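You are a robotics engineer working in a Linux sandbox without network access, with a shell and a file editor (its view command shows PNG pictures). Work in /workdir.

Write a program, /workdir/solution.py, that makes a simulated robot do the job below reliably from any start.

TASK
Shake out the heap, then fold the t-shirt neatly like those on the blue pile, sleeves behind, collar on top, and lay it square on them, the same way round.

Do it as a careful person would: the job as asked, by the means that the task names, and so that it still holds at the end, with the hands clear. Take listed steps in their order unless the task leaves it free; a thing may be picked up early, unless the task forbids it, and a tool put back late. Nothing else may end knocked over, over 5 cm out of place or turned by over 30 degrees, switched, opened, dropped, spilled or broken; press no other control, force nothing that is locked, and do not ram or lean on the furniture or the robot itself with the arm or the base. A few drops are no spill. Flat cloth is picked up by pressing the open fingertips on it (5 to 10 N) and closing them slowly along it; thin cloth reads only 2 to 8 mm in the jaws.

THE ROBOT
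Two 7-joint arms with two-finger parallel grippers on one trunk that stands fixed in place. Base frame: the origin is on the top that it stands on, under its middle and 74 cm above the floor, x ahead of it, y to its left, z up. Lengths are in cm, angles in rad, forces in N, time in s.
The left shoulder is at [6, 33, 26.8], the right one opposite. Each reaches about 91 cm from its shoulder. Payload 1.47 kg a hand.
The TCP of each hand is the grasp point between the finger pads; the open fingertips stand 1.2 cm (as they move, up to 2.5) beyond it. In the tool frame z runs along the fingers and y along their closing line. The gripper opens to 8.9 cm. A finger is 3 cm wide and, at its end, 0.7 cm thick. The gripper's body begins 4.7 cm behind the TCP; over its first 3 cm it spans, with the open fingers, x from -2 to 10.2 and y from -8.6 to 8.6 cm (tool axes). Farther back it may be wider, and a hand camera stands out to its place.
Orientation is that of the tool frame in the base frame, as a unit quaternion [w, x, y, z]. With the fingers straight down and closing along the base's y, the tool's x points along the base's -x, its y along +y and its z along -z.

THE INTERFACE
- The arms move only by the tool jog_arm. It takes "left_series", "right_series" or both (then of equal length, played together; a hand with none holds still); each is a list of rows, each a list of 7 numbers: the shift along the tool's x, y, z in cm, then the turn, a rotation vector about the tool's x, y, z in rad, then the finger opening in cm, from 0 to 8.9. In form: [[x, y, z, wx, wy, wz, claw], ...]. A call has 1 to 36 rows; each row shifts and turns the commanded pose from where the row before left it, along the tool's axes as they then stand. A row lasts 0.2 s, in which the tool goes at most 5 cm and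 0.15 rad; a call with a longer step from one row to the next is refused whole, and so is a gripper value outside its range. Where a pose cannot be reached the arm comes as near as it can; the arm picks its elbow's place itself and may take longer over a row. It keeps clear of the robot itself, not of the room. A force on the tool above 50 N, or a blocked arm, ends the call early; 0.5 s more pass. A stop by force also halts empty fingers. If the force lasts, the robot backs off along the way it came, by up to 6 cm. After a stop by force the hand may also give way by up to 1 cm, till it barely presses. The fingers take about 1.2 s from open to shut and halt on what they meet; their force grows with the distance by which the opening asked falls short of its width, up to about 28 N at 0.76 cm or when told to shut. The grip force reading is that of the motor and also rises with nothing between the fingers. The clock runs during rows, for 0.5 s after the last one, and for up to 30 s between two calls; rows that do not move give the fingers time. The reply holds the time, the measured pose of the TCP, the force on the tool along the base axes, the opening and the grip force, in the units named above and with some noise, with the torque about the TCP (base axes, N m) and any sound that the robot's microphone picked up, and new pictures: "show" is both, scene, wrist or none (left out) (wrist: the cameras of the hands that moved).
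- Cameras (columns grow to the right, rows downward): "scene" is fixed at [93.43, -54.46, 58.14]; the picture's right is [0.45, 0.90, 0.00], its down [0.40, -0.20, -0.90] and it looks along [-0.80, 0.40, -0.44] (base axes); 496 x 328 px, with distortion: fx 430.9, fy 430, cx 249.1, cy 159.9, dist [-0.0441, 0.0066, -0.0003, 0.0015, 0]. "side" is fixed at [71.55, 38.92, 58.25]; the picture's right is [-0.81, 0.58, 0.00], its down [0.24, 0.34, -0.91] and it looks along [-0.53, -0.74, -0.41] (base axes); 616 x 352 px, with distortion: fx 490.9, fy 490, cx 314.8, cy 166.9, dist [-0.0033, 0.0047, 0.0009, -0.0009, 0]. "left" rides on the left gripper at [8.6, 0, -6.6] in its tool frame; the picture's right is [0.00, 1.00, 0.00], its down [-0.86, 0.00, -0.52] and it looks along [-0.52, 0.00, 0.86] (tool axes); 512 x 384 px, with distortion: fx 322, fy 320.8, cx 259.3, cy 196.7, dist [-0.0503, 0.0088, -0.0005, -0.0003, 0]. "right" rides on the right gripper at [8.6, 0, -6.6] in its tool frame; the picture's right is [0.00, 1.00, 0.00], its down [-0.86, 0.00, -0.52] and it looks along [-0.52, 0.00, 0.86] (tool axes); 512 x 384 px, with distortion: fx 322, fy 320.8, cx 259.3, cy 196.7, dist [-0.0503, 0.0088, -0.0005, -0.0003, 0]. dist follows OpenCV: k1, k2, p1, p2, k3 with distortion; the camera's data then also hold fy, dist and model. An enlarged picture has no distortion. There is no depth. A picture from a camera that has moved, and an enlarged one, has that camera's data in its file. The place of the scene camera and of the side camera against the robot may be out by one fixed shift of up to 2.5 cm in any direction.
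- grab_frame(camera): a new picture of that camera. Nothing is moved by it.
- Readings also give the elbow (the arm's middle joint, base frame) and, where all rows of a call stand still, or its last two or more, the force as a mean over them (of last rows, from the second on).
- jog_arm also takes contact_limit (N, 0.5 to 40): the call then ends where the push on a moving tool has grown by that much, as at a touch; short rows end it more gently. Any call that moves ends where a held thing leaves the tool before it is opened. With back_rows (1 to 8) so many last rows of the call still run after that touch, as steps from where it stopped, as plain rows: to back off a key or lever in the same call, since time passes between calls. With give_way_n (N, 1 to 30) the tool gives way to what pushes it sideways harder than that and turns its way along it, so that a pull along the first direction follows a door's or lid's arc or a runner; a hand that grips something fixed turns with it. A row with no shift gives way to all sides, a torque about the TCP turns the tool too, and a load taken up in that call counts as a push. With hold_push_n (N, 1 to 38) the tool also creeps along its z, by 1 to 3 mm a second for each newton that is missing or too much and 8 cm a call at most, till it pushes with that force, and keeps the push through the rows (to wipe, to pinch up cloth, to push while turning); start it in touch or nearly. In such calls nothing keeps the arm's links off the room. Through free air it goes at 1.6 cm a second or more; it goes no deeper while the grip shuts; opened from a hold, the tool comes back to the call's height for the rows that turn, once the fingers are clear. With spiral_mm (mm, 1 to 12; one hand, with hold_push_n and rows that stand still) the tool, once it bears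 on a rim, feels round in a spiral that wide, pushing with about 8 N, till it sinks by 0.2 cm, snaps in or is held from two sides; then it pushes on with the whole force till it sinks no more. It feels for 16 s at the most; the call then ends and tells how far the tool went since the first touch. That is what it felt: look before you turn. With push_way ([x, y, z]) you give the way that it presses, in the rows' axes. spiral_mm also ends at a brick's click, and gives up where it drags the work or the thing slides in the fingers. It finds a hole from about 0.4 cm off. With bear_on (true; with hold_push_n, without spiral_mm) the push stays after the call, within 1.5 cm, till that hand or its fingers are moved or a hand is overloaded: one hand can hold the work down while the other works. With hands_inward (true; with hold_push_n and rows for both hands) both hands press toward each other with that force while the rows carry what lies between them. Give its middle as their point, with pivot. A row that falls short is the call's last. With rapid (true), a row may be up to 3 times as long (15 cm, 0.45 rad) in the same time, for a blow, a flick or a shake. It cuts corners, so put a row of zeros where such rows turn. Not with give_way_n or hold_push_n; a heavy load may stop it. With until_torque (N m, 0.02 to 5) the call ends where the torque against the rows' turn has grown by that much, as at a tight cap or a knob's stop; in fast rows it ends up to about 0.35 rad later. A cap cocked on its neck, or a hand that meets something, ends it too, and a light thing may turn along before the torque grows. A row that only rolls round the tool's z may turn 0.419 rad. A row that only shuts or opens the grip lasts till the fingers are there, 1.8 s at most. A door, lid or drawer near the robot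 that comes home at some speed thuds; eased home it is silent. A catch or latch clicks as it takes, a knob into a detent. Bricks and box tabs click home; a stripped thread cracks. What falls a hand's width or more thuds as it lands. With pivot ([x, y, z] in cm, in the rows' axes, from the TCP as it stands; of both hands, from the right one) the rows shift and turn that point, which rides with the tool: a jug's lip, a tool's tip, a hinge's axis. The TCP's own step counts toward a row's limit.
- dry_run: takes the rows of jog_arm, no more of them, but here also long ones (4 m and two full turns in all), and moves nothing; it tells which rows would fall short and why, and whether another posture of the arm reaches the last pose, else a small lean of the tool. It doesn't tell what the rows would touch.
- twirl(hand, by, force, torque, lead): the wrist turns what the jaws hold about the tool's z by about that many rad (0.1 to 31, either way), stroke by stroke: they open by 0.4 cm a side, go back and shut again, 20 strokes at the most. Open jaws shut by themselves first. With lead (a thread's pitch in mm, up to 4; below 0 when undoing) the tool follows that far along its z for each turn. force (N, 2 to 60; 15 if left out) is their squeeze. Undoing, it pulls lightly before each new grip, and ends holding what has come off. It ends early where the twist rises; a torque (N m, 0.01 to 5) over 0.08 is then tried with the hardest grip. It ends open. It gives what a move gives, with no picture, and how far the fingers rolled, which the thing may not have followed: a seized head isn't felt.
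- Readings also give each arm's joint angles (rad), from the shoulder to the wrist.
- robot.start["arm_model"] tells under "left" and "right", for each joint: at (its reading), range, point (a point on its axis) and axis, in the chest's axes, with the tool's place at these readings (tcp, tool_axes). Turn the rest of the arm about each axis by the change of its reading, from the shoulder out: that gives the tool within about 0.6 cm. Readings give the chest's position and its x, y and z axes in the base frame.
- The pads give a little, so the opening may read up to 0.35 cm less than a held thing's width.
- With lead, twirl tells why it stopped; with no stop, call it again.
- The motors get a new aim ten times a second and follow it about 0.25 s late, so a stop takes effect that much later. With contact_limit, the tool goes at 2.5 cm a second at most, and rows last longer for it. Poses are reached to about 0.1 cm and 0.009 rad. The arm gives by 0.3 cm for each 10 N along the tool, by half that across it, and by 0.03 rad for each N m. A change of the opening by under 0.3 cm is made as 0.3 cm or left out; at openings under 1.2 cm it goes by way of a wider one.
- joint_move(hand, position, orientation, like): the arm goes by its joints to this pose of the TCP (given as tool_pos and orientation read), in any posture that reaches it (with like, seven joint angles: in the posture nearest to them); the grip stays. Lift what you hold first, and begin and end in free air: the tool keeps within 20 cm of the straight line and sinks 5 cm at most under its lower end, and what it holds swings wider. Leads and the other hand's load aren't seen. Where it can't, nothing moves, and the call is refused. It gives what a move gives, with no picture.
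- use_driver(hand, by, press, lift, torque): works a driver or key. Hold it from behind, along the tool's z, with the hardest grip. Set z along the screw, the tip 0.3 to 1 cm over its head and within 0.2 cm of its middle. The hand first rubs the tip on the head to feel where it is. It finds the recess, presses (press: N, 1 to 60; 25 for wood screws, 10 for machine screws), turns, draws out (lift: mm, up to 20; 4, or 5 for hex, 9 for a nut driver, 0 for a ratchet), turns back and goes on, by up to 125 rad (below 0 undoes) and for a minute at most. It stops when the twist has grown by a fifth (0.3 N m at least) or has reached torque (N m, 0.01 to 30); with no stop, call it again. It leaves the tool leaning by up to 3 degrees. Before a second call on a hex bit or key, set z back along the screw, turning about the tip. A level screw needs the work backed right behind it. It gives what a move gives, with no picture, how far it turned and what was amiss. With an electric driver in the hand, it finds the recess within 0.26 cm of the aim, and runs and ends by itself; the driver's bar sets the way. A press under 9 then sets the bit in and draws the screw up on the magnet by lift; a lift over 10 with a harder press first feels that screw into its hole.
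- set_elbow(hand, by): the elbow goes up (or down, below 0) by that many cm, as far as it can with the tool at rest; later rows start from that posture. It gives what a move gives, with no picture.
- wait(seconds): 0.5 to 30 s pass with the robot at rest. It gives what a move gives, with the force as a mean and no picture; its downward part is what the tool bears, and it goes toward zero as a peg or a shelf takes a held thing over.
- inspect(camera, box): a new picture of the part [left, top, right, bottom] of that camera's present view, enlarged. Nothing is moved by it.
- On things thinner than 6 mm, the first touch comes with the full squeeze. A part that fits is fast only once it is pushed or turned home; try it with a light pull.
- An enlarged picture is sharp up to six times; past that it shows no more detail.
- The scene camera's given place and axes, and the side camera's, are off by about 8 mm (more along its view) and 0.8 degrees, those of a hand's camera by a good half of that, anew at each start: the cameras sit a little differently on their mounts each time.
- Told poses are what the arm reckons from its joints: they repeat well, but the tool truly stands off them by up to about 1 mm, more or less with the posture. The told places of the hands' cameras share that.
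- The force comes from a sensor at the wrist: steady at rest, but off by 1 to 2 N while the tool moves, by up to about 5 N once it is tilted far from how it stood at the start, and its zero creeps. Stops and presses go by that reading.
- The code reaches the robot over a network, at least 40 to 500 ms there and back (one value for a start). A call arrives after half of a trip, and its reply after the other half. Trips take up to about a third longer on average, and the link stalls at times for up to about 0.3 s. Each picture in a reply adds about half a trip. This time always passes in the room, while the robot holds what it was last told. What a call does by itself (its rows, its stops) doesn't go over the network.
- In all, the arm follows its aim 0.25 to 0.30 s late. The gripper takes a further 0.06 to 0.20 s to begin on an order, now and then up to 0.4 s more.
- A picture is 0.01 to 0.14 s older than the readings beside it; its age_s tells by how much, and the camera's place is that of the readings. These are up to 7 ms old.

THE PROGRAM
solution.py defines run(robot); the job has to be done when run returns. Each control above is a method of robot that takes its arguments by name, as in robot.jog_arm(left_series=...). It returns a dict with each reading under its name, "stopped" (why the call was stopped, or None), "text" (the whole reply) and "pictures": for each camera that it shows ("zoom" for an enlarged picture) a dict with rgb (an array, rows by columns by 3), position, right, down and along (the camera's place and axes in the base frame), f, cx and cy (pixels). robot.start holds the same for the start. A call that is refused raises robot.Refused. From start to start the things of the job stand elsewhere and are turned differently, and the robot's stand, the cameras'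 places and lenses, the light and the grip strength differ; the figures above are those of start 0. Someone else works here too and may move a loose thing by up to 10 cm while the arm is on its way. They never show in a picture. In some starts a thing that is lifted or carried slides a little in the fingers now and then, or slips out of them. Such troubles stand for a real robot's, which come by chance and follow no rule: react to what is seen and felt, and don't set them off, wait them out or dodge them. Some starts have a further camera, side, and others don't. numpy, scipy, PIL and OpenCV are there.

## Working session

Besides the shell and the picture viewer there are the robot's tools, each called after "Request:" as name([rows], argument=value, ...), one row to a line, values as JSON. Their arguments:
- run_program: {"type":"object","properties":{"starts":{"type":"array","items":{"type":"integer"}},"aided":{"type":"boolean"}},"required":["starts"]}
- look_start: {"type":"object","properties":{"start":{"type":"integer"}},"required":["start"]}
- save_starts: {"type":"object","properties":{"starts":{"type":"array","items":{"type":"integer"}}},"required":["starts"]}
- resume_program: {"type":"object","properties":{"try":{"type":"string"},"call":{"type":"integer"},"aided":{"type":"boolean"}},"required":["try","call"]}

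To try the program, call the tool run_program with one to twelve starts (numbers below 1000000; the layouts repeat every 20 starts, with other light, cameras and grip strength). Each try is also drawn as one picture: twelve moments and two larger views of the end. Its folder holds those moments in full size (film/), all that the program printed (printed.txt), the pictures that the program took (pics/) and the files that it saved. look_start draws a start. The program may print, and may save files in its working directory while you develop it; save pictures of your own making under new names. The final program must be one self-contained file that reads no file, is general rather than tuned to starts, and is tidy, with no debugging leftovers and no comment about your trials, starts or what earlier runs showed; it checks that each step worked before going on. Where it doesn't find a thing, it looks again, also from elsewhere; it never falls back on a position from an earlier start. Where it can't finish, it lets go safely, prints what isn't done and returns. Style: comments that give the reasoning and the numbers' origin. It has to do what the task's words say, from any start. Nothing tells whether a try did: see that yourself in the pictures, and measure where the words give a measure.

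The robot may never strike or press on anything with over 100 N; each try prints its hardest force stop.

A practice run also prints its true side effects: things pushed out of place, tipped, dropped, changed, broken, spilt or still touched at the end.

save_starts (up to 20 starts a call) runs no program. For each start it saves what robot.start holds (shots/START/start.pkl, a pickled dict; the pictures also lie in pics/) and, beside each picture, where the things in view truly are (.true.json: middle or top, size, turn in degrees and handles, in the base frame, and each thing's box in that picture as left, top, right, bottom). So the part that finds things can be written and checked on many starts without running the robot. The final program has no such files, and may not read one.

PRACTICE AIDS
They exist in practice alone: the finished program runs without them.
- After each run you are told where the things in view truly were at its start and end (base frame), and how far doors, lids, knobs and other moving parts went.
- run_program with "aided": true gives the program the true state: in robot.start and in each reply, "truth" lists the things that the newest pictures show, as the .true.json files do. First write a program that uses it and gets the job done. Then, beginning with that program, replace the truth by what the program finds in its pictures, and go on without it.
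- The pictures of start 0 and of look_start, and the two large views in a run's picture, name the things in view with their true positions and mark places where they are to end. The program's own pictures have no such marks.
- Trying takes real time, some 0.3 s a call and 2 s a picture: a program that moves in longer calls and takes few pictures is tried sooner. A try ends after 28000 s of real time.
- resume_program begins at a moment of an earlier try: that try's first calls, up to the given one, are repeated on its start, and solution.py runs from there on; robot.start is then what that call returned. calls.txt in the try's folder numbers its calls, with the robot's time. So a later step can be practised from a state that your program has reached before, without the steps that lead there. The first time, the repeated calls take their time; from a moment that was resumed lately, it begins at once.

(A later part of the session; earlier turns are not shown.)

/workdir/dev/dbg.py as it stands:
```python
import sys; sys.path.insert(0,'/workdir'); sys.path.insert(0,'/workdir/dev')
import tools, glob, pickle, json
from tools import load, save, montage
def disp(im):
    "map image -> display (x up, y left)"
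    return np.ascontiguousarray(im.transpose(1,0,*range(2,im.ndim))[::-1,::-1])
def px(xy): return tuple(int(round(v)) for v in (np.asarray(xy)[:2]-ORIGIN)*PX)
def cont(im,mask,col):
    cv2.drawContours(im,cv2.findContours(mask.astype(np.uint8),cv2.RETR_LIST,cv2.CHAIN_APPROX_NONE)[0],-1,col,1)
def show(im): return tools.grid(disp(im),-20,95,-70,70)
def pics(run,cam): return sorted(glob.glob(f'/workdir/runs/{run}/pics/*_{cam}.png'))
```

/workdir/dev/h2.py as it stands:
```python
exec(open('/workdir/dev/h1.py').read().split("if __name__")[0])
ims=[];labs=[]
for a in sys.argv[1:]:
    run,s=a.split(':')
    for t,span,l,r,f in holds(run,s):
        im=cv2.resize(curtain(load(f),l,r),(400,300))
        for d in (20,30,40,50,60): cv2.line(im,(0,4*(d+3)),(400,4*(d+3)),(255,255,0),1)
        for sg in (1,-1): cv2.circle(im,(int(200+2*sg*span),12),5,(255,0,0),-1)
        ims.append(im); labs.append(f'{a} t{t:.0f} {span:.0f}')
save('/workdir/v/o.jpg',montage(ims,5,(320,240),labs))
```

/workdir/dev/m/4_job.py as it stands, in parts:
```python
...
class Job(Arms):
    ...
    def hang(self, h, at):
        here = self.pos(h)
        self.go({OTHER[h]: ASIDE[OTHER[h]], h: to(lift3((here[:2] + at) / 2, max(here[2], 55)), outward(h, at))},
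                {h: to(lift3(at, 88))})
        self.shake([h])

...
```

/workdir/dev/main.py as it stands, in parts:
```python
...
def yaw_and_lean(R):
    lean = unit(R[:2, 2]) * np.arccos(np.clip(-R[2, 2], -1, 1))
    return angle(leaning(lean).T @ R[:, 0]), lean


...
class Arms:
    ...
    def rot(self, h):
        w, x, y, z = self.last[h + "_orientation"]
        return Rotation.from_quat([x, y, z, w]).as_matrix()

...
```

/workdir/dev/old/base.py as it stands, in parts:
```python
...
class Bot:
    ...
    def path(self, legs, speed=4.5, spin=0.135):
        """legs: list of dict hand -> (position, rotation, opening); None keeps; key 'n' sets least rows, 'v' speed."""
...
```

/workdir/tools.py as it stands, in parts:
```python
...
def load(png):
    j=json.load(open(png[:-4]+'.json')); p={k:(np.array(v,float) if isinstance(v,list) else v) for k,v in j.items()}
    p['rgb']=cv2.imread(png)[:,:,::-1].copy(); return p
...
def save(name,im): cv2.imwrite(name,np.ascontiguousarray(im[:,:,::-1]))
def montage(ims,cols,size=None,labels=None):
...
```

```bash
cd /workdir; ./lg 018 2 9 12 0 5 19 | sed -E 's/[0-9]+ (- pinch True|glided|- hold_out|- hang);//g'; python3 tl.py 018 2 9 12 0 5 19
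```

```text
== 2
18 pile [34.4 27.2] 88.0 3.92 0.43;24 heap tip left [53.8 5.2] [53. 3.5];55 corner right [32. -13.] [30. -8.5] [29.8 -6.2];77 span 67.1;95 corner right [51.6 -16.8] [49.2 -14. ] [47. -13.5];118 span 52.8;135 corner right [28. -12.9] [20.8 -8.2] [23. -8.5];155 span 60.2;172 hem? 18.25 0.8589918;172 corner right [52.9 -12.8] [49. -27.5] [46.8 -27.2];192 span 68.8;209 corner right [53.1 -9.8] [35.2 -15.5] [34.2 -13.5];232 span 66.8;250 hem? 15.75 1.0;250 corner right [52.9 -12.8] [46.2 -27.8] [44. -27.5];259 Starting again: the two sleeves were not caught | l [22,14,31] o0.29 r [44,-28,3] o0.41;279 corner left [36. -8.] [29.2 -7.8] [30. -9.8];303 span 72.7;322 hem? 16.25 0.0;322 corner left [47. -14.6] [46.8 -4.2] [45. -5.5];340 CRASH r_holding(),62,44,86); File "solution.py",line 899,in g; out = f(self,*a,**k); File "solution.py",line 703,in hold_out; span = self.stretch(most); File "solution.py",line 218,in stretch; self.go({**{h: to(self.pos(h) + SIDE[h] * d) for h in HANDS},"v": 0.5},contact_limit=force); ~~~~~~~^^^^^^^^^^^^^^^^^^^^^^^^^^^^^^^^^^^^^^^^^^^^^^^^^^^^^^^^^^^^^^^^^^^^^^^^^^^^^^^^^^^^^^; File "solution.py",line 909,in _capped; if self.last["t"] > CAP: raise RuntimeError("dev time cap"); ^^^^^^^^^^^^^^^^^^^^^^^^^^^^^^^^^^;RuntimeError: dev time cap;;
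== 9
18 pile [55.1 -2.8] 47.7 3.93 0.37;24 heap tip left [47.5 -23.8] [45.8 -24.8];55 corner right [31.2 -19. ] [27.2 -14. ] [26.8 -11.8];78 span 62.9;96 corner right [33.2 -21.1] [29. -22.] [31. -21.2];124 span 51.3;142 hem? 19.75 0.34834877;151 edge [24.5 -24. ] 172 [22.4 -22. ] 178 19.75;162 - take_hem;170 span 39.2;191 edge [29. -10.] 180 [32.5 -9.8] 174 28.25;202 - crease;220 - cross_fold;226 pile again [55.1 -2.7] 47.5 0.61;228 crossed [29.8 -8.7] 154.1 157.4 0.57 fold 36.9 (0.010277824476361275,array([0.5 ,0.25]));228 Starting again: the cross fold is not neat | l [33,-18,42] o8.85 r [36,-53,42] o8.88;241 heap tip left [18. -33.8] [20. -33.2];247 Starting again: the left arm fell short of its aim | l [21,-31,20] o4.53 r [36,-53,42] o8.85;263 heap tip left [18. -33.8] [20. -33.2];269 Starting again: the left arm fell short of its aim | l [21,-31,20] o4.47 r [36,-53,42] o8.88;284 heap tip left [18. -33.8] [20. -33.2];290 Starting again: the left arm fell short of its aim | l [21,-31,20] o4.53 r [36,-53,42] o8.88;
== 12
19 pile [44.5 27. ] 86.4 3.9 0.43;25 heap tip left [54.5 1.5] [53.5 -0.2];57 corner right [32. -13.] [33.2 -7. ] [32.8 -4.8];78 span 64.9;96 corner right [55. -18.9] [46.5 -19. ] [44.2 -18.8];118 span 49.0;138 Starting again: no corner came to lie apart | l [29,16,26] o0.32 r [50,-13,46] o8.88;161 corner right [32. -13.] [25.5 -15.5] [26. -13.5];182 span 72.7;200 hem? 15.0 0.0;200 corner right [34. -23.4] [30.5 -31.8] [32.2 -30.5];219 span 65.0;236 hem? 16.25 1.0;236 corner right [32. -12.8] [38.8 -26. ] [41. -25.5];255 span 66.6;272 corner right [32. -12.8] [45.8 -18.2] [47.5 -17. ];289 span 52.5;307 hem? 14.0 1.0;309 Starting again: no corner came to lie apart | l [29,16,26] o0.24 r [50,-13,46] o8.88;332 corner right [32. -13.] [29. -16.8] [29.2 -14.5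];346 CRASH solution.py",line 701,in hold_out; self.go({h: to(lift3(self.pos(h),max(self.pos(h)[2],20))) for h in HANDS},; ~~~~~~~^^^^^^^^^^^^^^^^^^^^^^^^^^^^^^^^^^^^^^^^^^^^^^^^^^^^^^^^^^^^^^^^^^^^^; self.pair(q,{h: s * min(least,self.span()) / 2 for h,s in SIDE.items()},0,z,rigid)); ^^^^^^^^^^^^^^^^^^^^^^^^^^^^^^^^^^^^^^^^^^^^^^^^^^^^^^^^^^^^^^^^^^^^^^^^^^^^^^^^^^^^^^^^^; File "solution.py",line 909,in _capped; if self.last["t"] > CAP: raise RuntimeError("dev time cap"); ^^^^^^^^^^^^^^^^^^^^^^^^^^^^^^^^^^;RuntimeError: dev time cap;;
== 0
19 pile [56.3 2.9] 44.8 3.82 0.7;24 heap tip left [47.5 -20. ] [45.5 -20.5];57 corner right [32.1 -16. ] [30.5 -10. ] [29.5 -8. ];79 span 62.8;97 corner right [31.2 -19.1] [34. -22.2] [36. -21.];117 span 50.8;135 hem? 21.5 1.0;135 corner right [26. -12.4] [21.2 -2. ] [23.5 -2. ];154 span 52.4;172 hem? 15.0 1.0;172 corner right [26. -11.9] [24.8 -13.8] [27. -13.5];191 span 51.3;209 corner right [26. -11.6] [29.5 -15. ] [31.8 -14.5];230 span 57.8;248 corner right [24.5 -13.2] [26. -26.2] [28.2 -26.5];262 Starting again: the two sleeves were not caught | l [52,14,26] o0.35 r [28,-26,3] o0.35;282 corner left [33. -16.] [34.8 -16.8] [35.5 -18.8];304 span 69.6;323 corner left [27. -18.4] [24.2 -14.5] [26.5 -15. ];342 span 61.5;342 CRASH ine 899,in g; out = f(self,*a,**k); File "solution.py",line 742,in take_hem; span = self.hold_out(self.desk.for_holding(),62,44,86); File "solution.py",line 899,in g; out = f(self,*a,**k); File "solution.py",line 705,in hold_out; self.shake(HANDS); ~~~~~~~~~~^^^^^^^; File "solution.py",line 226,in shake; self.go(*legs,rapid=True); ~~~~~~~^^^^^^^^^^^^^^^^^^^; File "solution.py",line 909,in _capped; if self.last["t"] > CAP: raise RuntimeError("dev time cap"); ^^^^^^^^^^^^^^^^^^^^^^^^^^^^^^^^^^;RuntimeError: dev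 time cap;;
== 5
20 pile [36. 27.7] 93.4 3.91 0.36;25 heap tip left [57.8 3.5] [56.8 1.8];40 Starting again: the left arm fell short of its aim | l [51,-5,32] o0.59 r [36,-53,42] o8.89;45 Starting again: the left arm fell short of its aim | l [51,-5,33] o0.59 r [36,-53,53] o8.89;48 Starting again: the left arm fell short of its aim | l [50,-5,33] o0.59 r [36,-53,59] o8.89;52 Starting again: the left arm fell short of its aim | l [50,-5,34] o0.59 r [36,-53,61] o8.89;
== 19
19 pile [41.2 29. ] 90.8 3.88 0.46;25 heap tip left [40.8 6. ] [40. 4.];60 corner right [32. -5.] [31.8 -4.2] [32.2 -2. ];80 span 62.3;98 corner right [50.6 -16.1] [40. -17.2] [38. -16.2];115 span 47.9;132 corner right [27.7 -17.7] [38.5 -20.8] [40.5 -21.2];147 span 46.5;165 corner right [28.7 -21.4] [25.8 -20.5] [28. -20.8];182 span 57.2;202 hem? 18.25 0.6802957;202 corner right [27. -11.] [28.8 -12.2] [31. -12.2];219 span 54.6;238 corner right [27. -10.4] [28.5 -14.8] [30.8 -14.2];247 Starting again: the two sleeves were not caught | l [52,18,26] o0.28 r [31,-14,3] o0.59;267 corner left [36. -9.] [44.8 -17.5] [44. -19.5];292 span 58.4;313 corner left [29.5 -15.7] [34. -26.5] [36. -26.];336 span 49.4;342 CRASH e 724,in lay_out; self.go({**self.pair(q,hands,-steep,most + 1),"v": 2},{**self.pair(q,hands,0,least + 1),"v": 3},; ~~~~~~~^^^^^^^^^^^^^^^^^^^^^^^^^^^^^^^^^^^^^^^^^^^^^^^^^^^^^^^^^^^^^^^^^^^^^^^^^^^^^^^^^^^^^^^^^^^^^^^^^^; {**self.pair(q,hands,16,least - 14),"v": 3.5},{**end,"v": 3.5}); ^^^^^^^^^^^^^^^^^^^^^^^^^^^^^^^^^^^^^^^^^^^^^^^^^^^^^^^^^^^^^^^^^^^^^; File "solution.py",line 909,in _capped; if self.last["t"] > CAP: raise RuntimeError("dev time cap"); ^^^^^^^^^^^^^^^^^^^^^^^^^^^^^^^^^^;RuntimeError: dev time cap;;
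== 2
55[l=S0/3] r->H0/1 67.1; 95[l=S0/3] r->H1/4 52.8; 135[l=S0/3] r->S1/3 60.2; 172[l=S0/3] r->H0/10 68.8; 209[l=S0/3] r->S1/2 66.8; 250[l=S0/3] r->H0/8 FAIL(the two sleeves were not)
 279[r=H0/7] l->S0/1 72.7; 322[r=H0/7] l->N/6
== 9
55[l=S0/3] r->S1/3 62.9; 96[l=S0/4] r->H1/1 51.3; 142[l=S0/3] TAKE_HEM 39.2; FAIL(the cross fold is not ne)
 FAIL(the left arm fell short )
 FAIL(the left arm fell short )
 FAIL(the left arm fell short )

== 12
58[l=S0/3] r->S1/3 64.9; 97[l=S0/3] r->H1/1 49.0; 136[l=S0/3] 138[l=S0/3] FAIL(no corner came to lie ap)
 161[l=S0/3] r->H0/2 72.7; 200[l=S0/3] r->S1/3 65.0; 237[l=S0/3] r->H0/10 66.6; 272[l=S0/3] r->S1/3 52.5; 307[l=S0/4] 309[l=S0/4] FAIL(no corner came to lie ap)
 333[l=S0/3] r->H0/8
== 0
57[l=S0/3] r->S1/3 62.8; 98[l=S0/3] r->H1/2 50.8; 135[l=S0/2] r->S1/7 52.4; 173[l=S0/2] r->H1/16 51.3; 210[l=S0/3] r->S1/5 57.8; 249[l=S0/2] r->H0/15 FAIL(the two sleeves were not)
 283[r=H0/12] l->S0/2 69.6; 323[r=H0/14] l->N/18 61.5;
== 5
FAIL(the left arm fell short )
 FAIL(the left arm fell short )
 FAIL(the left arm fell short )
 FAIL(the left arm fell short )

== 19
56[l=S0/3] 60[l=S0/3] r->S1/2 62.3; 98[l=S0/4] r->H1/1 47.9; 132[l=S0/3] r->H1/3 46.5; 166[l=S0/4] r->S1/4 57.2; 203[l=S0/4] r->H1/18 54.6; 239[l=S0/3] r->S1/5 FAIL(the two sleeves were not)
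 267[r=S1/5] l->S0/9 58.4; 313[r=S1/5] l->H0/1 49.4;
```

```bash
cd /workdir/dev; sed -i 's/montage(ims,5,(320,240),labs)/montage(ims,7,(240,180),labs)/' h2.py; python3 h2.py 018:2 018:9 018:12 018:0 018:19; cp ../v/o.jpg ../v/o1.jpg; python3 sn.py 5 320 018 2:90-260 12:90-310 9:90-230
```

```text
(no output)
```

View /workdir/v/o1.jpg

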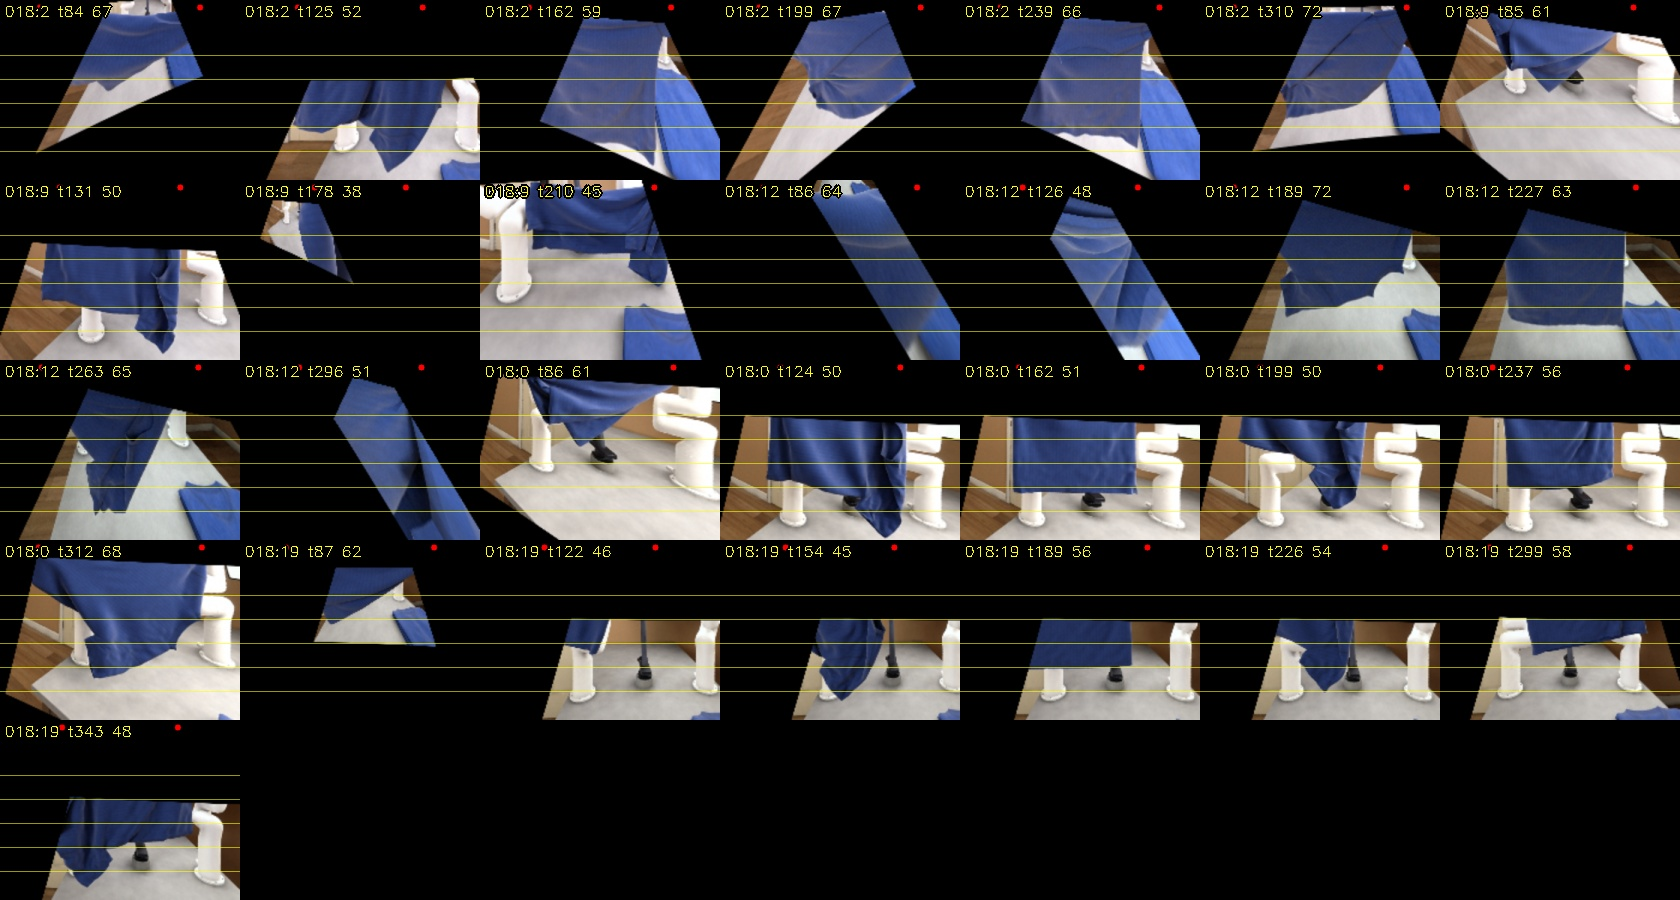

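View /workdir/v/o.jpg

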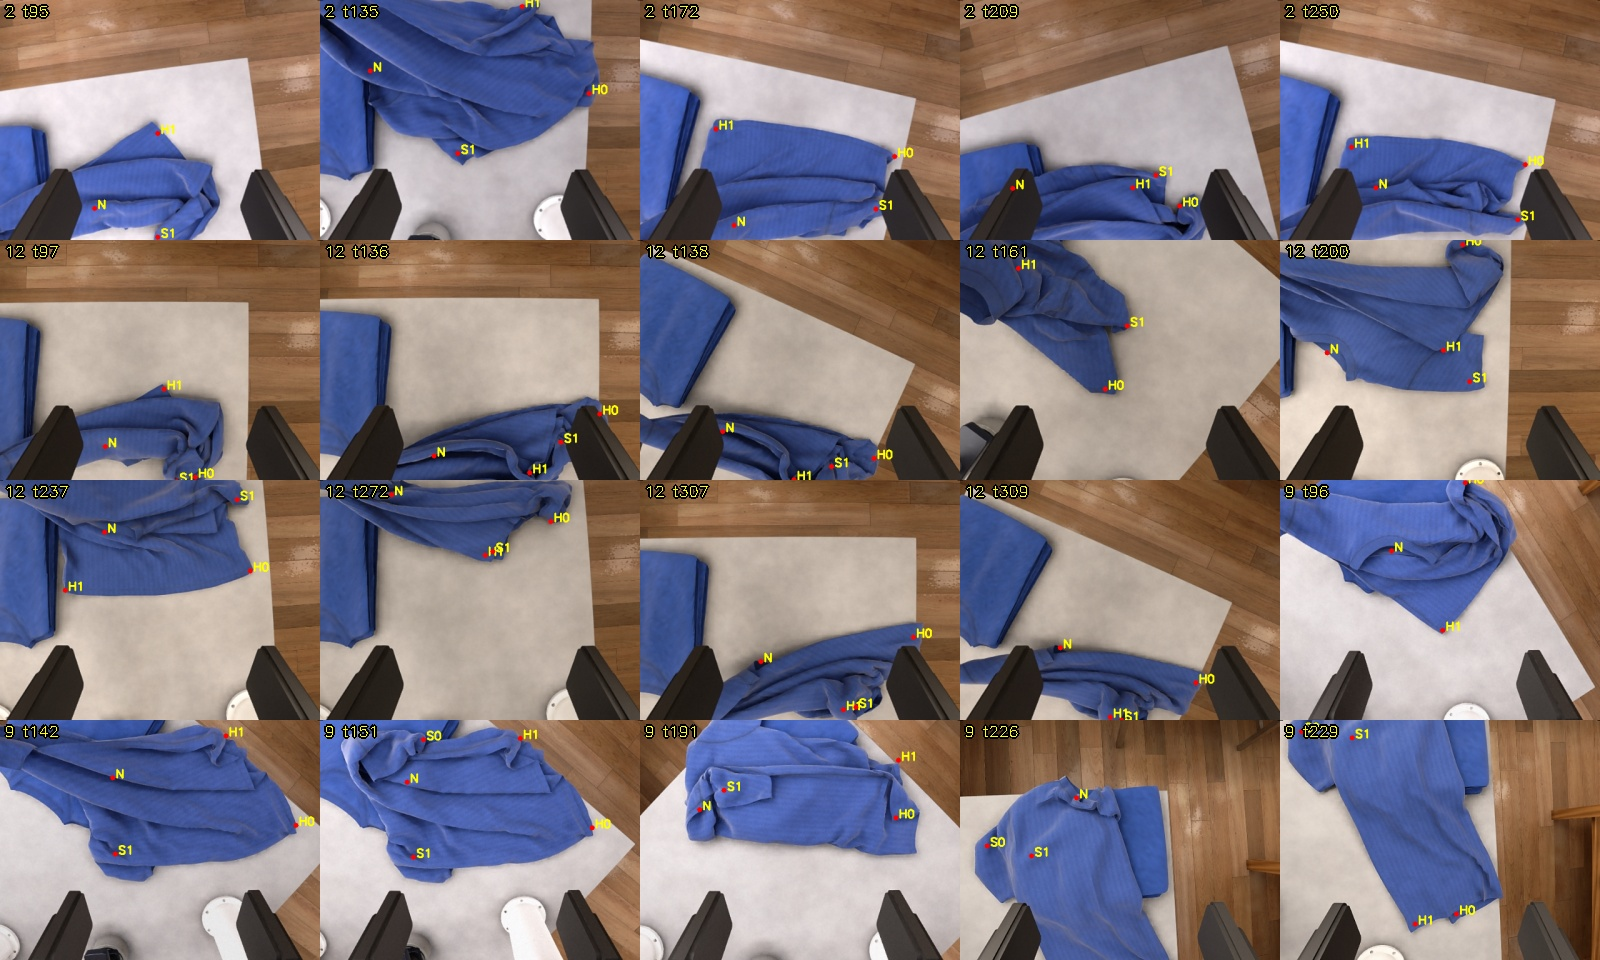

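```bash
cd /workdir/dev; T=1 P=1 ../lg 018 12 | grep -E "^(85|86|96|125|126|135|136|188|189|200) "; T=1 P=1 ../lg 018 2 | grep -E "^(83|84|95|198|199|209) ";  T=1 P=1 ../lg 018 5 | tail -8; ls ../runs/018_start12/film ../runs/018_start2/film; python3 - <<'E'
exec(open('/workdir/dev/main.py').read()); exec(open('/workdir/dev/dbg.py').read())
ims=[];labs=[]
for s in (12,2):
    for f in pics(f'018_start{s}','scene')[1:5]:
        ims.append(load(f)['rgb']); labs.append(f'{s} '+f.split('/')[-1][:3])
save('/workdir/v/o.jpg',montage(ims,4,(400,265),labs))
E
```

```text
85 glided | l [60,17,56] o0.40 r [60,-47,56] o0.64
96 T r [[23.1,-27.2,0.2],[45.5,-19.4,0.2],[29.6,16.4,17.0],[22.3,-22.5,0.7]] [31.5,-5.0,1.5] 0.22 19.1 | l [30,17,20] o0.36 r [48,-19,40] o8.88
96 corner right [55. -18.9] [46.5 -19. ] [44.2 -18.8] | l [30,17,20] o0.36 r [48,-19,40] o8.88
125 glided | l [59,8,72] o0.36 r [59,-40,72] o0.24
136 T r [[37.8,-41.3,-0.6],[28.1,-20.9,8.9],[28.1,15.8,23.0],[31.0,-30.9,0.1]] [27.6,1.0,0.2] 0.24 25.3 | l [29,16,26] o0.32 r [47,-11,40] o8.88
189 glided | l [29,17,56] o0.32 r [29,-55,56] o0.36
200 T r [[63.8,-28.0,4.5],[40.2,-23.9,0.8],[59.4,16.0,16.8],[32.4,-30.5,0.1]] [39.7,5.2,0.2] 0.4 18.9 | l [59,17,20] o0.32 r [36,-23,40] o8.88
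200 hem? 15.0 0.0 | l [59,17,20] o0.32 r [36,-23,40] o8.88
200 corner right [34. -23.4] [30.5 -31.8] [32.2 -30.5] | l [59,17,20] o0.32 r [36,-23,40] o8.88
83 glided | l [61,20,56] o0.41 r [52,-46,56] o0.41
95 T r [[16.8,-15.8,0.8],[46.2,-15.1,0.2],[32.0,22.6,16.9],[21.1,-11.6,1.8]] [29.7,3.2,0.4] 0.27 19.2 | l [32,23,20] o0.41 r [45,-16,40] o8.87
95 corner right [51.6 -16.8] [49.2 -14. ] [47. -13.5] | l [32,23,20] o0.41 r [45,-16,40] o8.87
199 glided | l [62,23,61] o0.32 r [44,-42,61] o0.35
209 T r [[26.2,-17.1,0.2],[34.0,-7.1,0.6],[37.2,28.8,28.3],[35.3,-13.5,0.1]] [42.4,19.7,4.1] 0.26 30.4 | l [39,30,31] o0.32 r [46,-8,40] o8.84
209 corner right [53.1 -9.8] [35.2 -15.5] [34.2 -13.5] | l [39,30,31] o0.32 r [46,-8,40] o8.84
20 pile [36. 27.7] 93.4 3.91 0.36 | l [37,28,15] o4.52 r [40,-30,56] o8.89
25 T l [[61.1,-9.5,0.4],[50.6,-12.4,0.2],[59.5,2.5,1.2],[58.6,-16.3,0.1]] [40.5,-7.4,0.4] 0.12 14.4 | l [51,-3,42] o8.89 r [36,-53,42] o8.89
25 heap tip left [57.8 3.5] [56.8 1.8] | l [51,-3,42] o8.89 r [36,-53,42] o8.89
36 - pinch True | l [57,2,3] o0.62 r [36,-53,42] o8.89
40 Starting again: the left arm fell short of its aim | l [51,-5,32] o0.59 r [36,-53,42] o8.89
45 Starting again: the left arm fell short of its aim | l [51,-5,33] o0.59 r [36,-53,53] o8.89
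48 Starting again: the left arm fell short of its aim | l [50,-5,33] o0.59 r [36,-53,59] o8.89
52 Starting again: the left arm fell short of its aim | l [50,-5,34] o0.59 r [36,-53,61] o8.89
../runs/018_start12/film:
00_0s.png
01_30s.png
02_55s.png
03_79s.png
04_97s.png
05_119s.png
06_142s.png
07_170s.png
08_214s.png
09_256s.png
10_296s.png
11_346s.png

../runs/018_start2/film:
00_0s.png
01_30s.png
02_53s.png
03_77s.png
04_95s.png
05_115s.png
06_141s.png
07_162s.png
08_199s.png
09_239s.png
10_285s.png
11_340s.png
```

View /workdir/v/o.jpg

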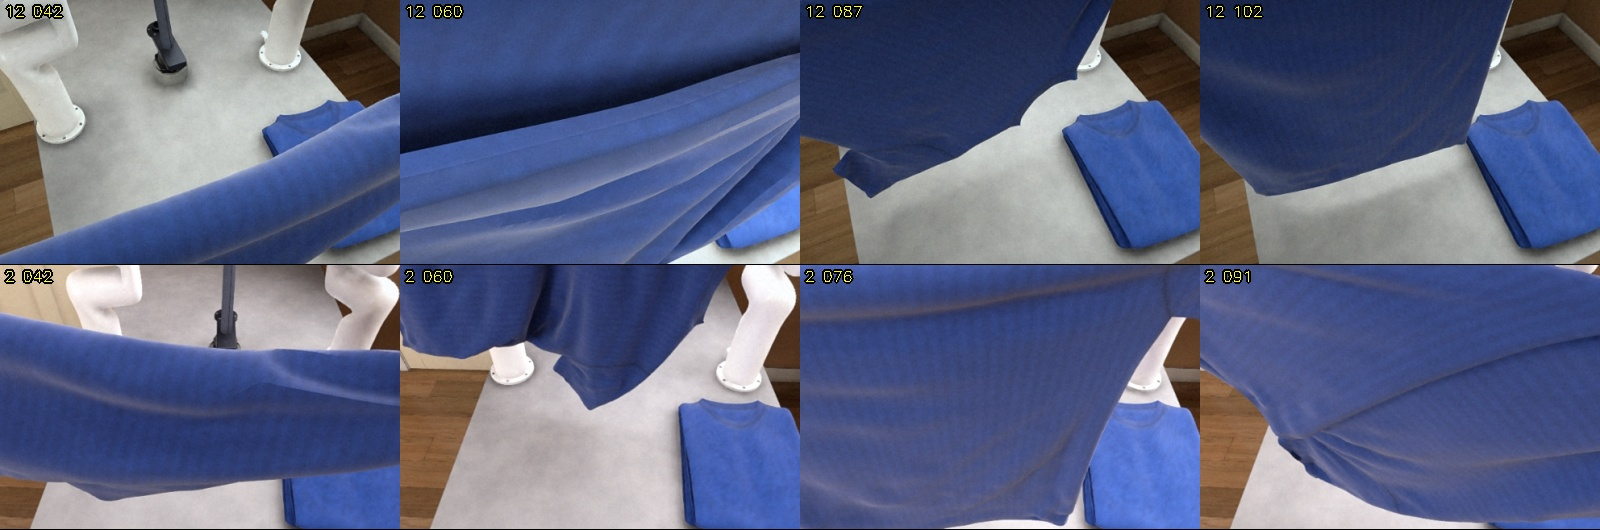

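```bash
cd /workdir; cat runs/018_start5/calls.txt | tail -12; cat runs/018_start5/printed.txt | head; python3 - <<'E'
import sys; sys.path.insert(0,'/workdir')
import cv2,glob,numpy as np
F=sorted(glob.glob('runs/018_start5/film/*'))[6:12]
cv2.imwrite('v/o.jpg',np.vstack([np.hstack([cv2.resize(cv2.imread(f),(450,298)) for f in F[i:i+3]]) for i in (0,3)])); print(F)
E
```

```text
13 30.0 s jog_arm
14 32.7 s jog_arm
15 36.3 s jog_arm
16 38.3 s jog_arm
17 40.2 s jog_arm
18 43.5 s jog_arm
19 45.0 s jog_arm
20 47.4 s jog_arm
21 48.9 s jog_arm
22 51.0 s jog_arm
23 52.6 s jog_arm
24 54.7 s jog_arm
['runs/018_start5/film/06_36s.png', 'runs/018_start5/film/07_44s.png', 'runs/018_start5/film/08_49s.png', 'runs/018_start5/film/09_49s.png', 'runs/018_start5/film/10_55s.png', 'runs/018_start5/film/11_55s.png']
```

View /workdir/v/o.jpg

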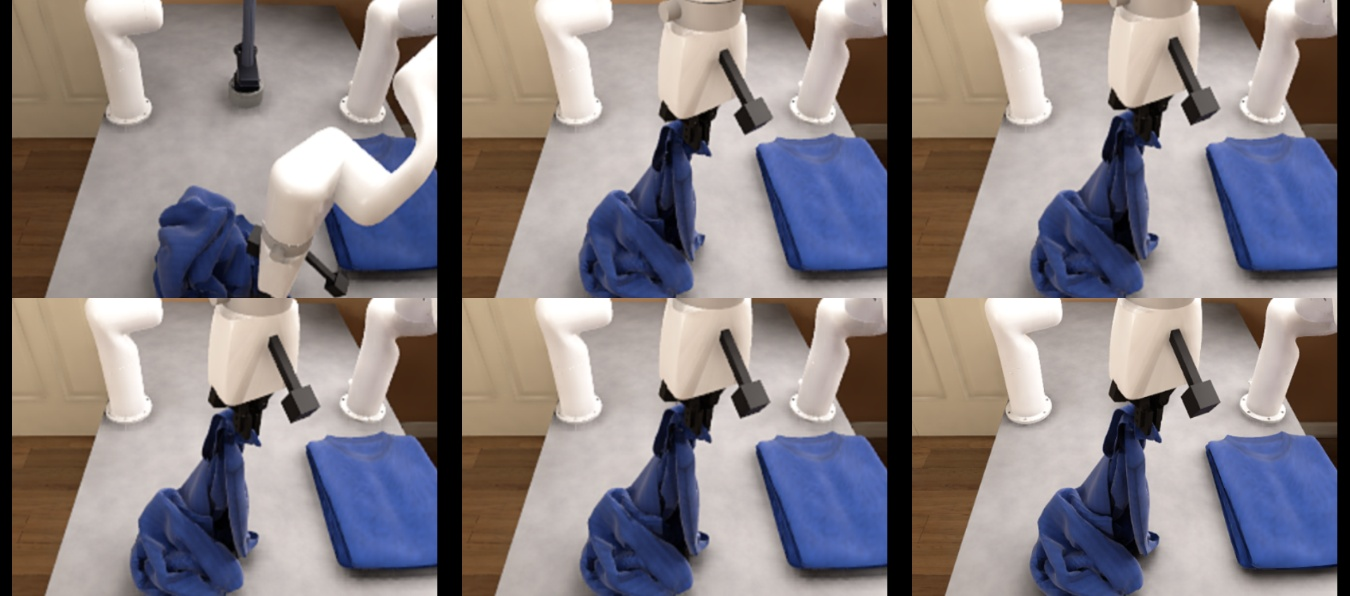

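```bash
cd /workdir/dev; cat > e9.py <<'E'

def run(robot):
    j = Job(robot); s = robot.start
    print(s["left_joint angles"], s["left_elbow"], s["chest position"], s["left_tool_pos"], j.yaw, yaw_and_lean(j.rot("left")))
    print([r["range"] for r in s["arm_model"]["left"]["joints"]] if "arm_model" in s and "joints" in s["arm_model"]["left"] else "")
    try:
        j.hang("left", np.array([32.0, -8.0]))
    except Trouble as t:
        print(t); print(j.last["text"])
        r = robot.set_elbow(hand="left", by=15); print(r["text"][:700]); j.last = r
        try:
            j.hang("left", np.array([32.0, -8.0]))
        except Trouble as t:
            print(t)
        print(j.last["text"][:700])
E
./mk e9.py
```

```text
(no output)
```

Request:
resume_program(try="018_start5", call=16)

```text
start 5: the program ran to its end; ended at 42 s after 3 calls; force stops 0; side effects: cook tee is still touched; picture: runs/019_start5/film.png
truly, at the start (base frame, cm): blue t-shirt middle [51.7, -10.5, 4.4], its own corners (two of the hem, then the upper outer ends) [[61.1, -9.5, 0.4], [50.6, -12.4, 0.2], [59.5, 2.5, 1.2], [58.6, -16.3, 0.1]], the middle of its top edge [40.5, -7.4, 0.4], 12% lying open; folded blue t-shirt middle [36.1, 28.3, 2.9], turned 94.0 degrees; folded blue t-shirt middle [34.6, 27.4, 0.9], turned 91.0 degrees
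truly, at the end (base frame, cm): blue t-shirt middle [51.2, -12.5, 8.7], its own corners (two of the hem, then the upper outer ends) [[61.3, -9.6, 0.3], [51.6, -11.5, 0.2], [52.7, -3.8, 30.0], [58.6, -16.3, 0.1]], the middle of its top edge [51.6, -3.8, 4.2], 11% lying open
array([-0.00479826,  0.0041185 ]))

the left arm fell short of its aim
t: 40.2
left_tool_pos: [50.75, -4.69, 32.39]
left_orientation: [0.002, 0.962, 0.274, 0.001]
left_force: [-0.1, 0.0, -0.8]
left_wrist_torque: [-0.01, -0.04, 0.05]
left_opening: 0.59
left_grip_force: 18.3
left_joint angles: [3.056, -0.916, -1.564, 1.187, -0.956, 1.803, 1.733]
left_elbow: [29.61, 29.81, 44.7]
left hand out of reach, approached as far as the arm can: row 5 (row 5: joint 1 at its end (1 is at the shoulder); short by 0.8 cm and 0.052 rad)
right_tool_pos: [36.2, -53.13, 41.91]
right_orientation: [-0.04, 0.952, 0.144, 0.266]
right_force: [0.1, 0.3, 0.2]
right_wrist_torque: [-0.05, 0.02, -0.02]
right_opening: 8.89
right_grip_force: 0.2
right_joint angles: [0.295, -0.925, -0.688, 2.182, -0.248, 1.269, -0.579]
right_elbow: [-13.11, -42.29, 47.71]
left joints allow a turn about the tool's z of: [4.712, -1.222]
right joints allow a turn about the tool's z of: [4.363, -3.142]
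chest position: [0.01, 0.01, 26.81]
chest axes: [[1.0, 0.0, 0.0], [0.0, 1.0, 0.0], [0.0, 0.0, 1.0]]
t: 41.2
left_tool_pos: [50.76, -4.7, 32.4]
left_orientation: [0.002, 0.962, 0.275, 0.001]
left_force: [-0.3, -0.2, -0.7]
left_wrist_torque: [0.02, -0.07, 0.04]
left_opening: 0.59
left_grip_force: 18.6
left_joint angles: [3.056, -0.88, -1.613, 1.19, -0.908, 1.775, 1.717]
left_elbow: [29.11, 29.7, 45.3]
left hand out of reach, approached as far as the arm can: row 1
right_tool_pos: [36.2, -53.14, 41.91]
right_orientation: [-0.04, 0.953, 0.143, 0.266]
right_force: [0.0, 0.2, 0.2]
right_wrist_torque: [-0.03, 0.0, -0.01]
right_opening: 8.89
right_grip_force: 0.0
right_joint angles: [0.295, -0.925, -0.688, 2.182, -0.248, 1.269, -0.579]
right_elbow: [-13.11, -42.29, 47.71]
chest position: [0.01, 0.
the left arm fell short of its aim
t: 42.2
left_tool_pos: [50.65, -4.65, 32.84]
left_orientation: [0.002, 0.966, 0.259, 0.001]
left_force: [-0.1, -0.3, -0.5]
left_wrist_torque: [0.04, -0.02, 0.05]
left_opening: 0.59
left_grip_force: 18.8
left_joint angles: [3.06, -0.857, -1.635, 1.183, -0.881, 1.77, 1.674]
left_elbow: [28.7, 29.61, 45.7]
left hand out of reach, approached as far as the arm can: row 1 (row 1: joint 1 at its end (1 is at the shoulder); short by 1.2 cm and 0.087 rad)
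right_tool_pos: [36.2, -53.14, 41.91]
right_orientation: [-0.04, 0.952, 0.144, 0.266]
right_force: [0.1, 0.2, 0.1]
right_wrist_torque: [-0.03, 0.01, -0.01]
right_opening: 8.89
right_grip_force: 0.2
right_joint angles: [0.295, -0.925, -0.688, 2.182,
```

```bash
cd /workdir; cat runs/019_start5/printed.txt | cut -c1-900
```

```text
[3.063, -0.792, -1.932, 1.323, -0.73, 1.503, 2.143] [28.49, 29.82, 46.09] [0.01, 0.01, 26.81] [53.44, -4.4, 24.63] {'left': 1.079467258643783, 'right': 0.29788251721079706} (1.0794672586437832, array([-0.00479826,  0.0041185 ]))

the left arm fell short of its aim
t: 40.2
left_tool_pos: [50.75, -4.69, 32.39]
left_orientation: [0.002, 0.962, 0.274, 0.001]
left_force: [-0.1, 0.0, -0.8]
left_wrist_torque: [-0.01, -0.04, 0.05]
left_opening: 0.59
left_grip_force: 18.3
left_joint angles: [3.056, -0.916, -1.564, 1.187, -0.956, 1.803, 1.733]
left_elbow: [29.61, 29.81, 44.7]
left hand out of reach, approached as far as the arm can: row 5 (row 5: joint 1 at its end (1 is at the shoulder); short by 0.8 cm and 0.052 rad)
right_tool_pos: [36.2, -53.13, 41.91]
right_orientation: [-0.04, 0.952, 0.144, 0.266]
right_force: [0.1, 0.3, 0.2]
right_wrist_torque: [-0.05, 0.02, -0.02]
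right_opening: 8.89
right_grip_force: 0.2
right_joint angles: [0.295, -0.925, -0.688, 2.182, -0.248, 1.269, -0.579]
right_elbow: [-13.11, -42.29, 47.71]
left joints allow a turn about the tool's z of: [4.712, -1.222]
right joints allow a turn about the tool's z of: [4.363, -3.142]
chest position: [0.01, 0.01, 26.81]
chest axes: [[1.0, 0.0, 0.0], [0.0, 1.0, 0.0], [0.0, 0.0, 1.0]]
t: 41.2
left_tool_pos: [50.76, -4.7, 32.4]
left_orientation: [0.002, 0.962, 0.275, 0.001]
left_force: [-0.3, -0.2, -0.7]
left_wrist_torque: [0.02, -0.07, 0.04]
left_opening: 0.59
left_grip_force: 18.6
left_joint angles: [3.056, -0.88, -1.613, 1.19, -0.908, 1.775, 1.717]
left_elbow: [29.11, 29.7, 45.3]
left hand out of reach, approached as far as the arm can: row 1
right_tool_pos: [36.2, -53.14, 41.91]
right_orientation: [-0.04, 0.953, 0.143, 0.266]
right_force: [0.0, 0.2, 0.2]
right_wrist_torque: [-0.03, 0.0, -0.01]
right_opening: 8.89
right_grip_force: 0.0
right_joint angles: [0.295, -0.925, -0.688, 2.182, -0.248, 1.269, -0.579]
right_elbow: [-13.11, -42.29, 47.71]
chest position: [0.01, 0.
the left arm fell short of its aim
t: 42.2
left_tool_pos: [50.65, -4.65, 32.84]
left_orientation: [0.002, 0.966, 0.259, 0.001]
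left_force: [-0.1, -0.3, -0.5]
left_wrist_torque: [0.04, -0.02, 0.05]
left_opening: 0.59
left_grip_force: 18.8
left_joint angles: [3.06, -0.857, -1.635, 1.183, -0.881, 1.77, 1.674]
left_elbow: [28.7, 29.61, 45.7]
left hand out of reach, approached as far as the arm can: row 1 (row 1: joint 1 at its end (1 is at the shoulder); short by 1.2 cm and 0.087 rad)
right_tool_pos: [36.2, -53.14, 41.91]
right_orientation: [-0.04, 0.952, 0.144, 0.266]
right_force: [0.1, 0.2, 0.1]
right_wrist_torque: [-0.03, 0.01, -0.01]
right_opening: 8.89
right_grip_force: 0.2
right_joint angles: [0.295, -0.925, -0.688, 2.182, 
```

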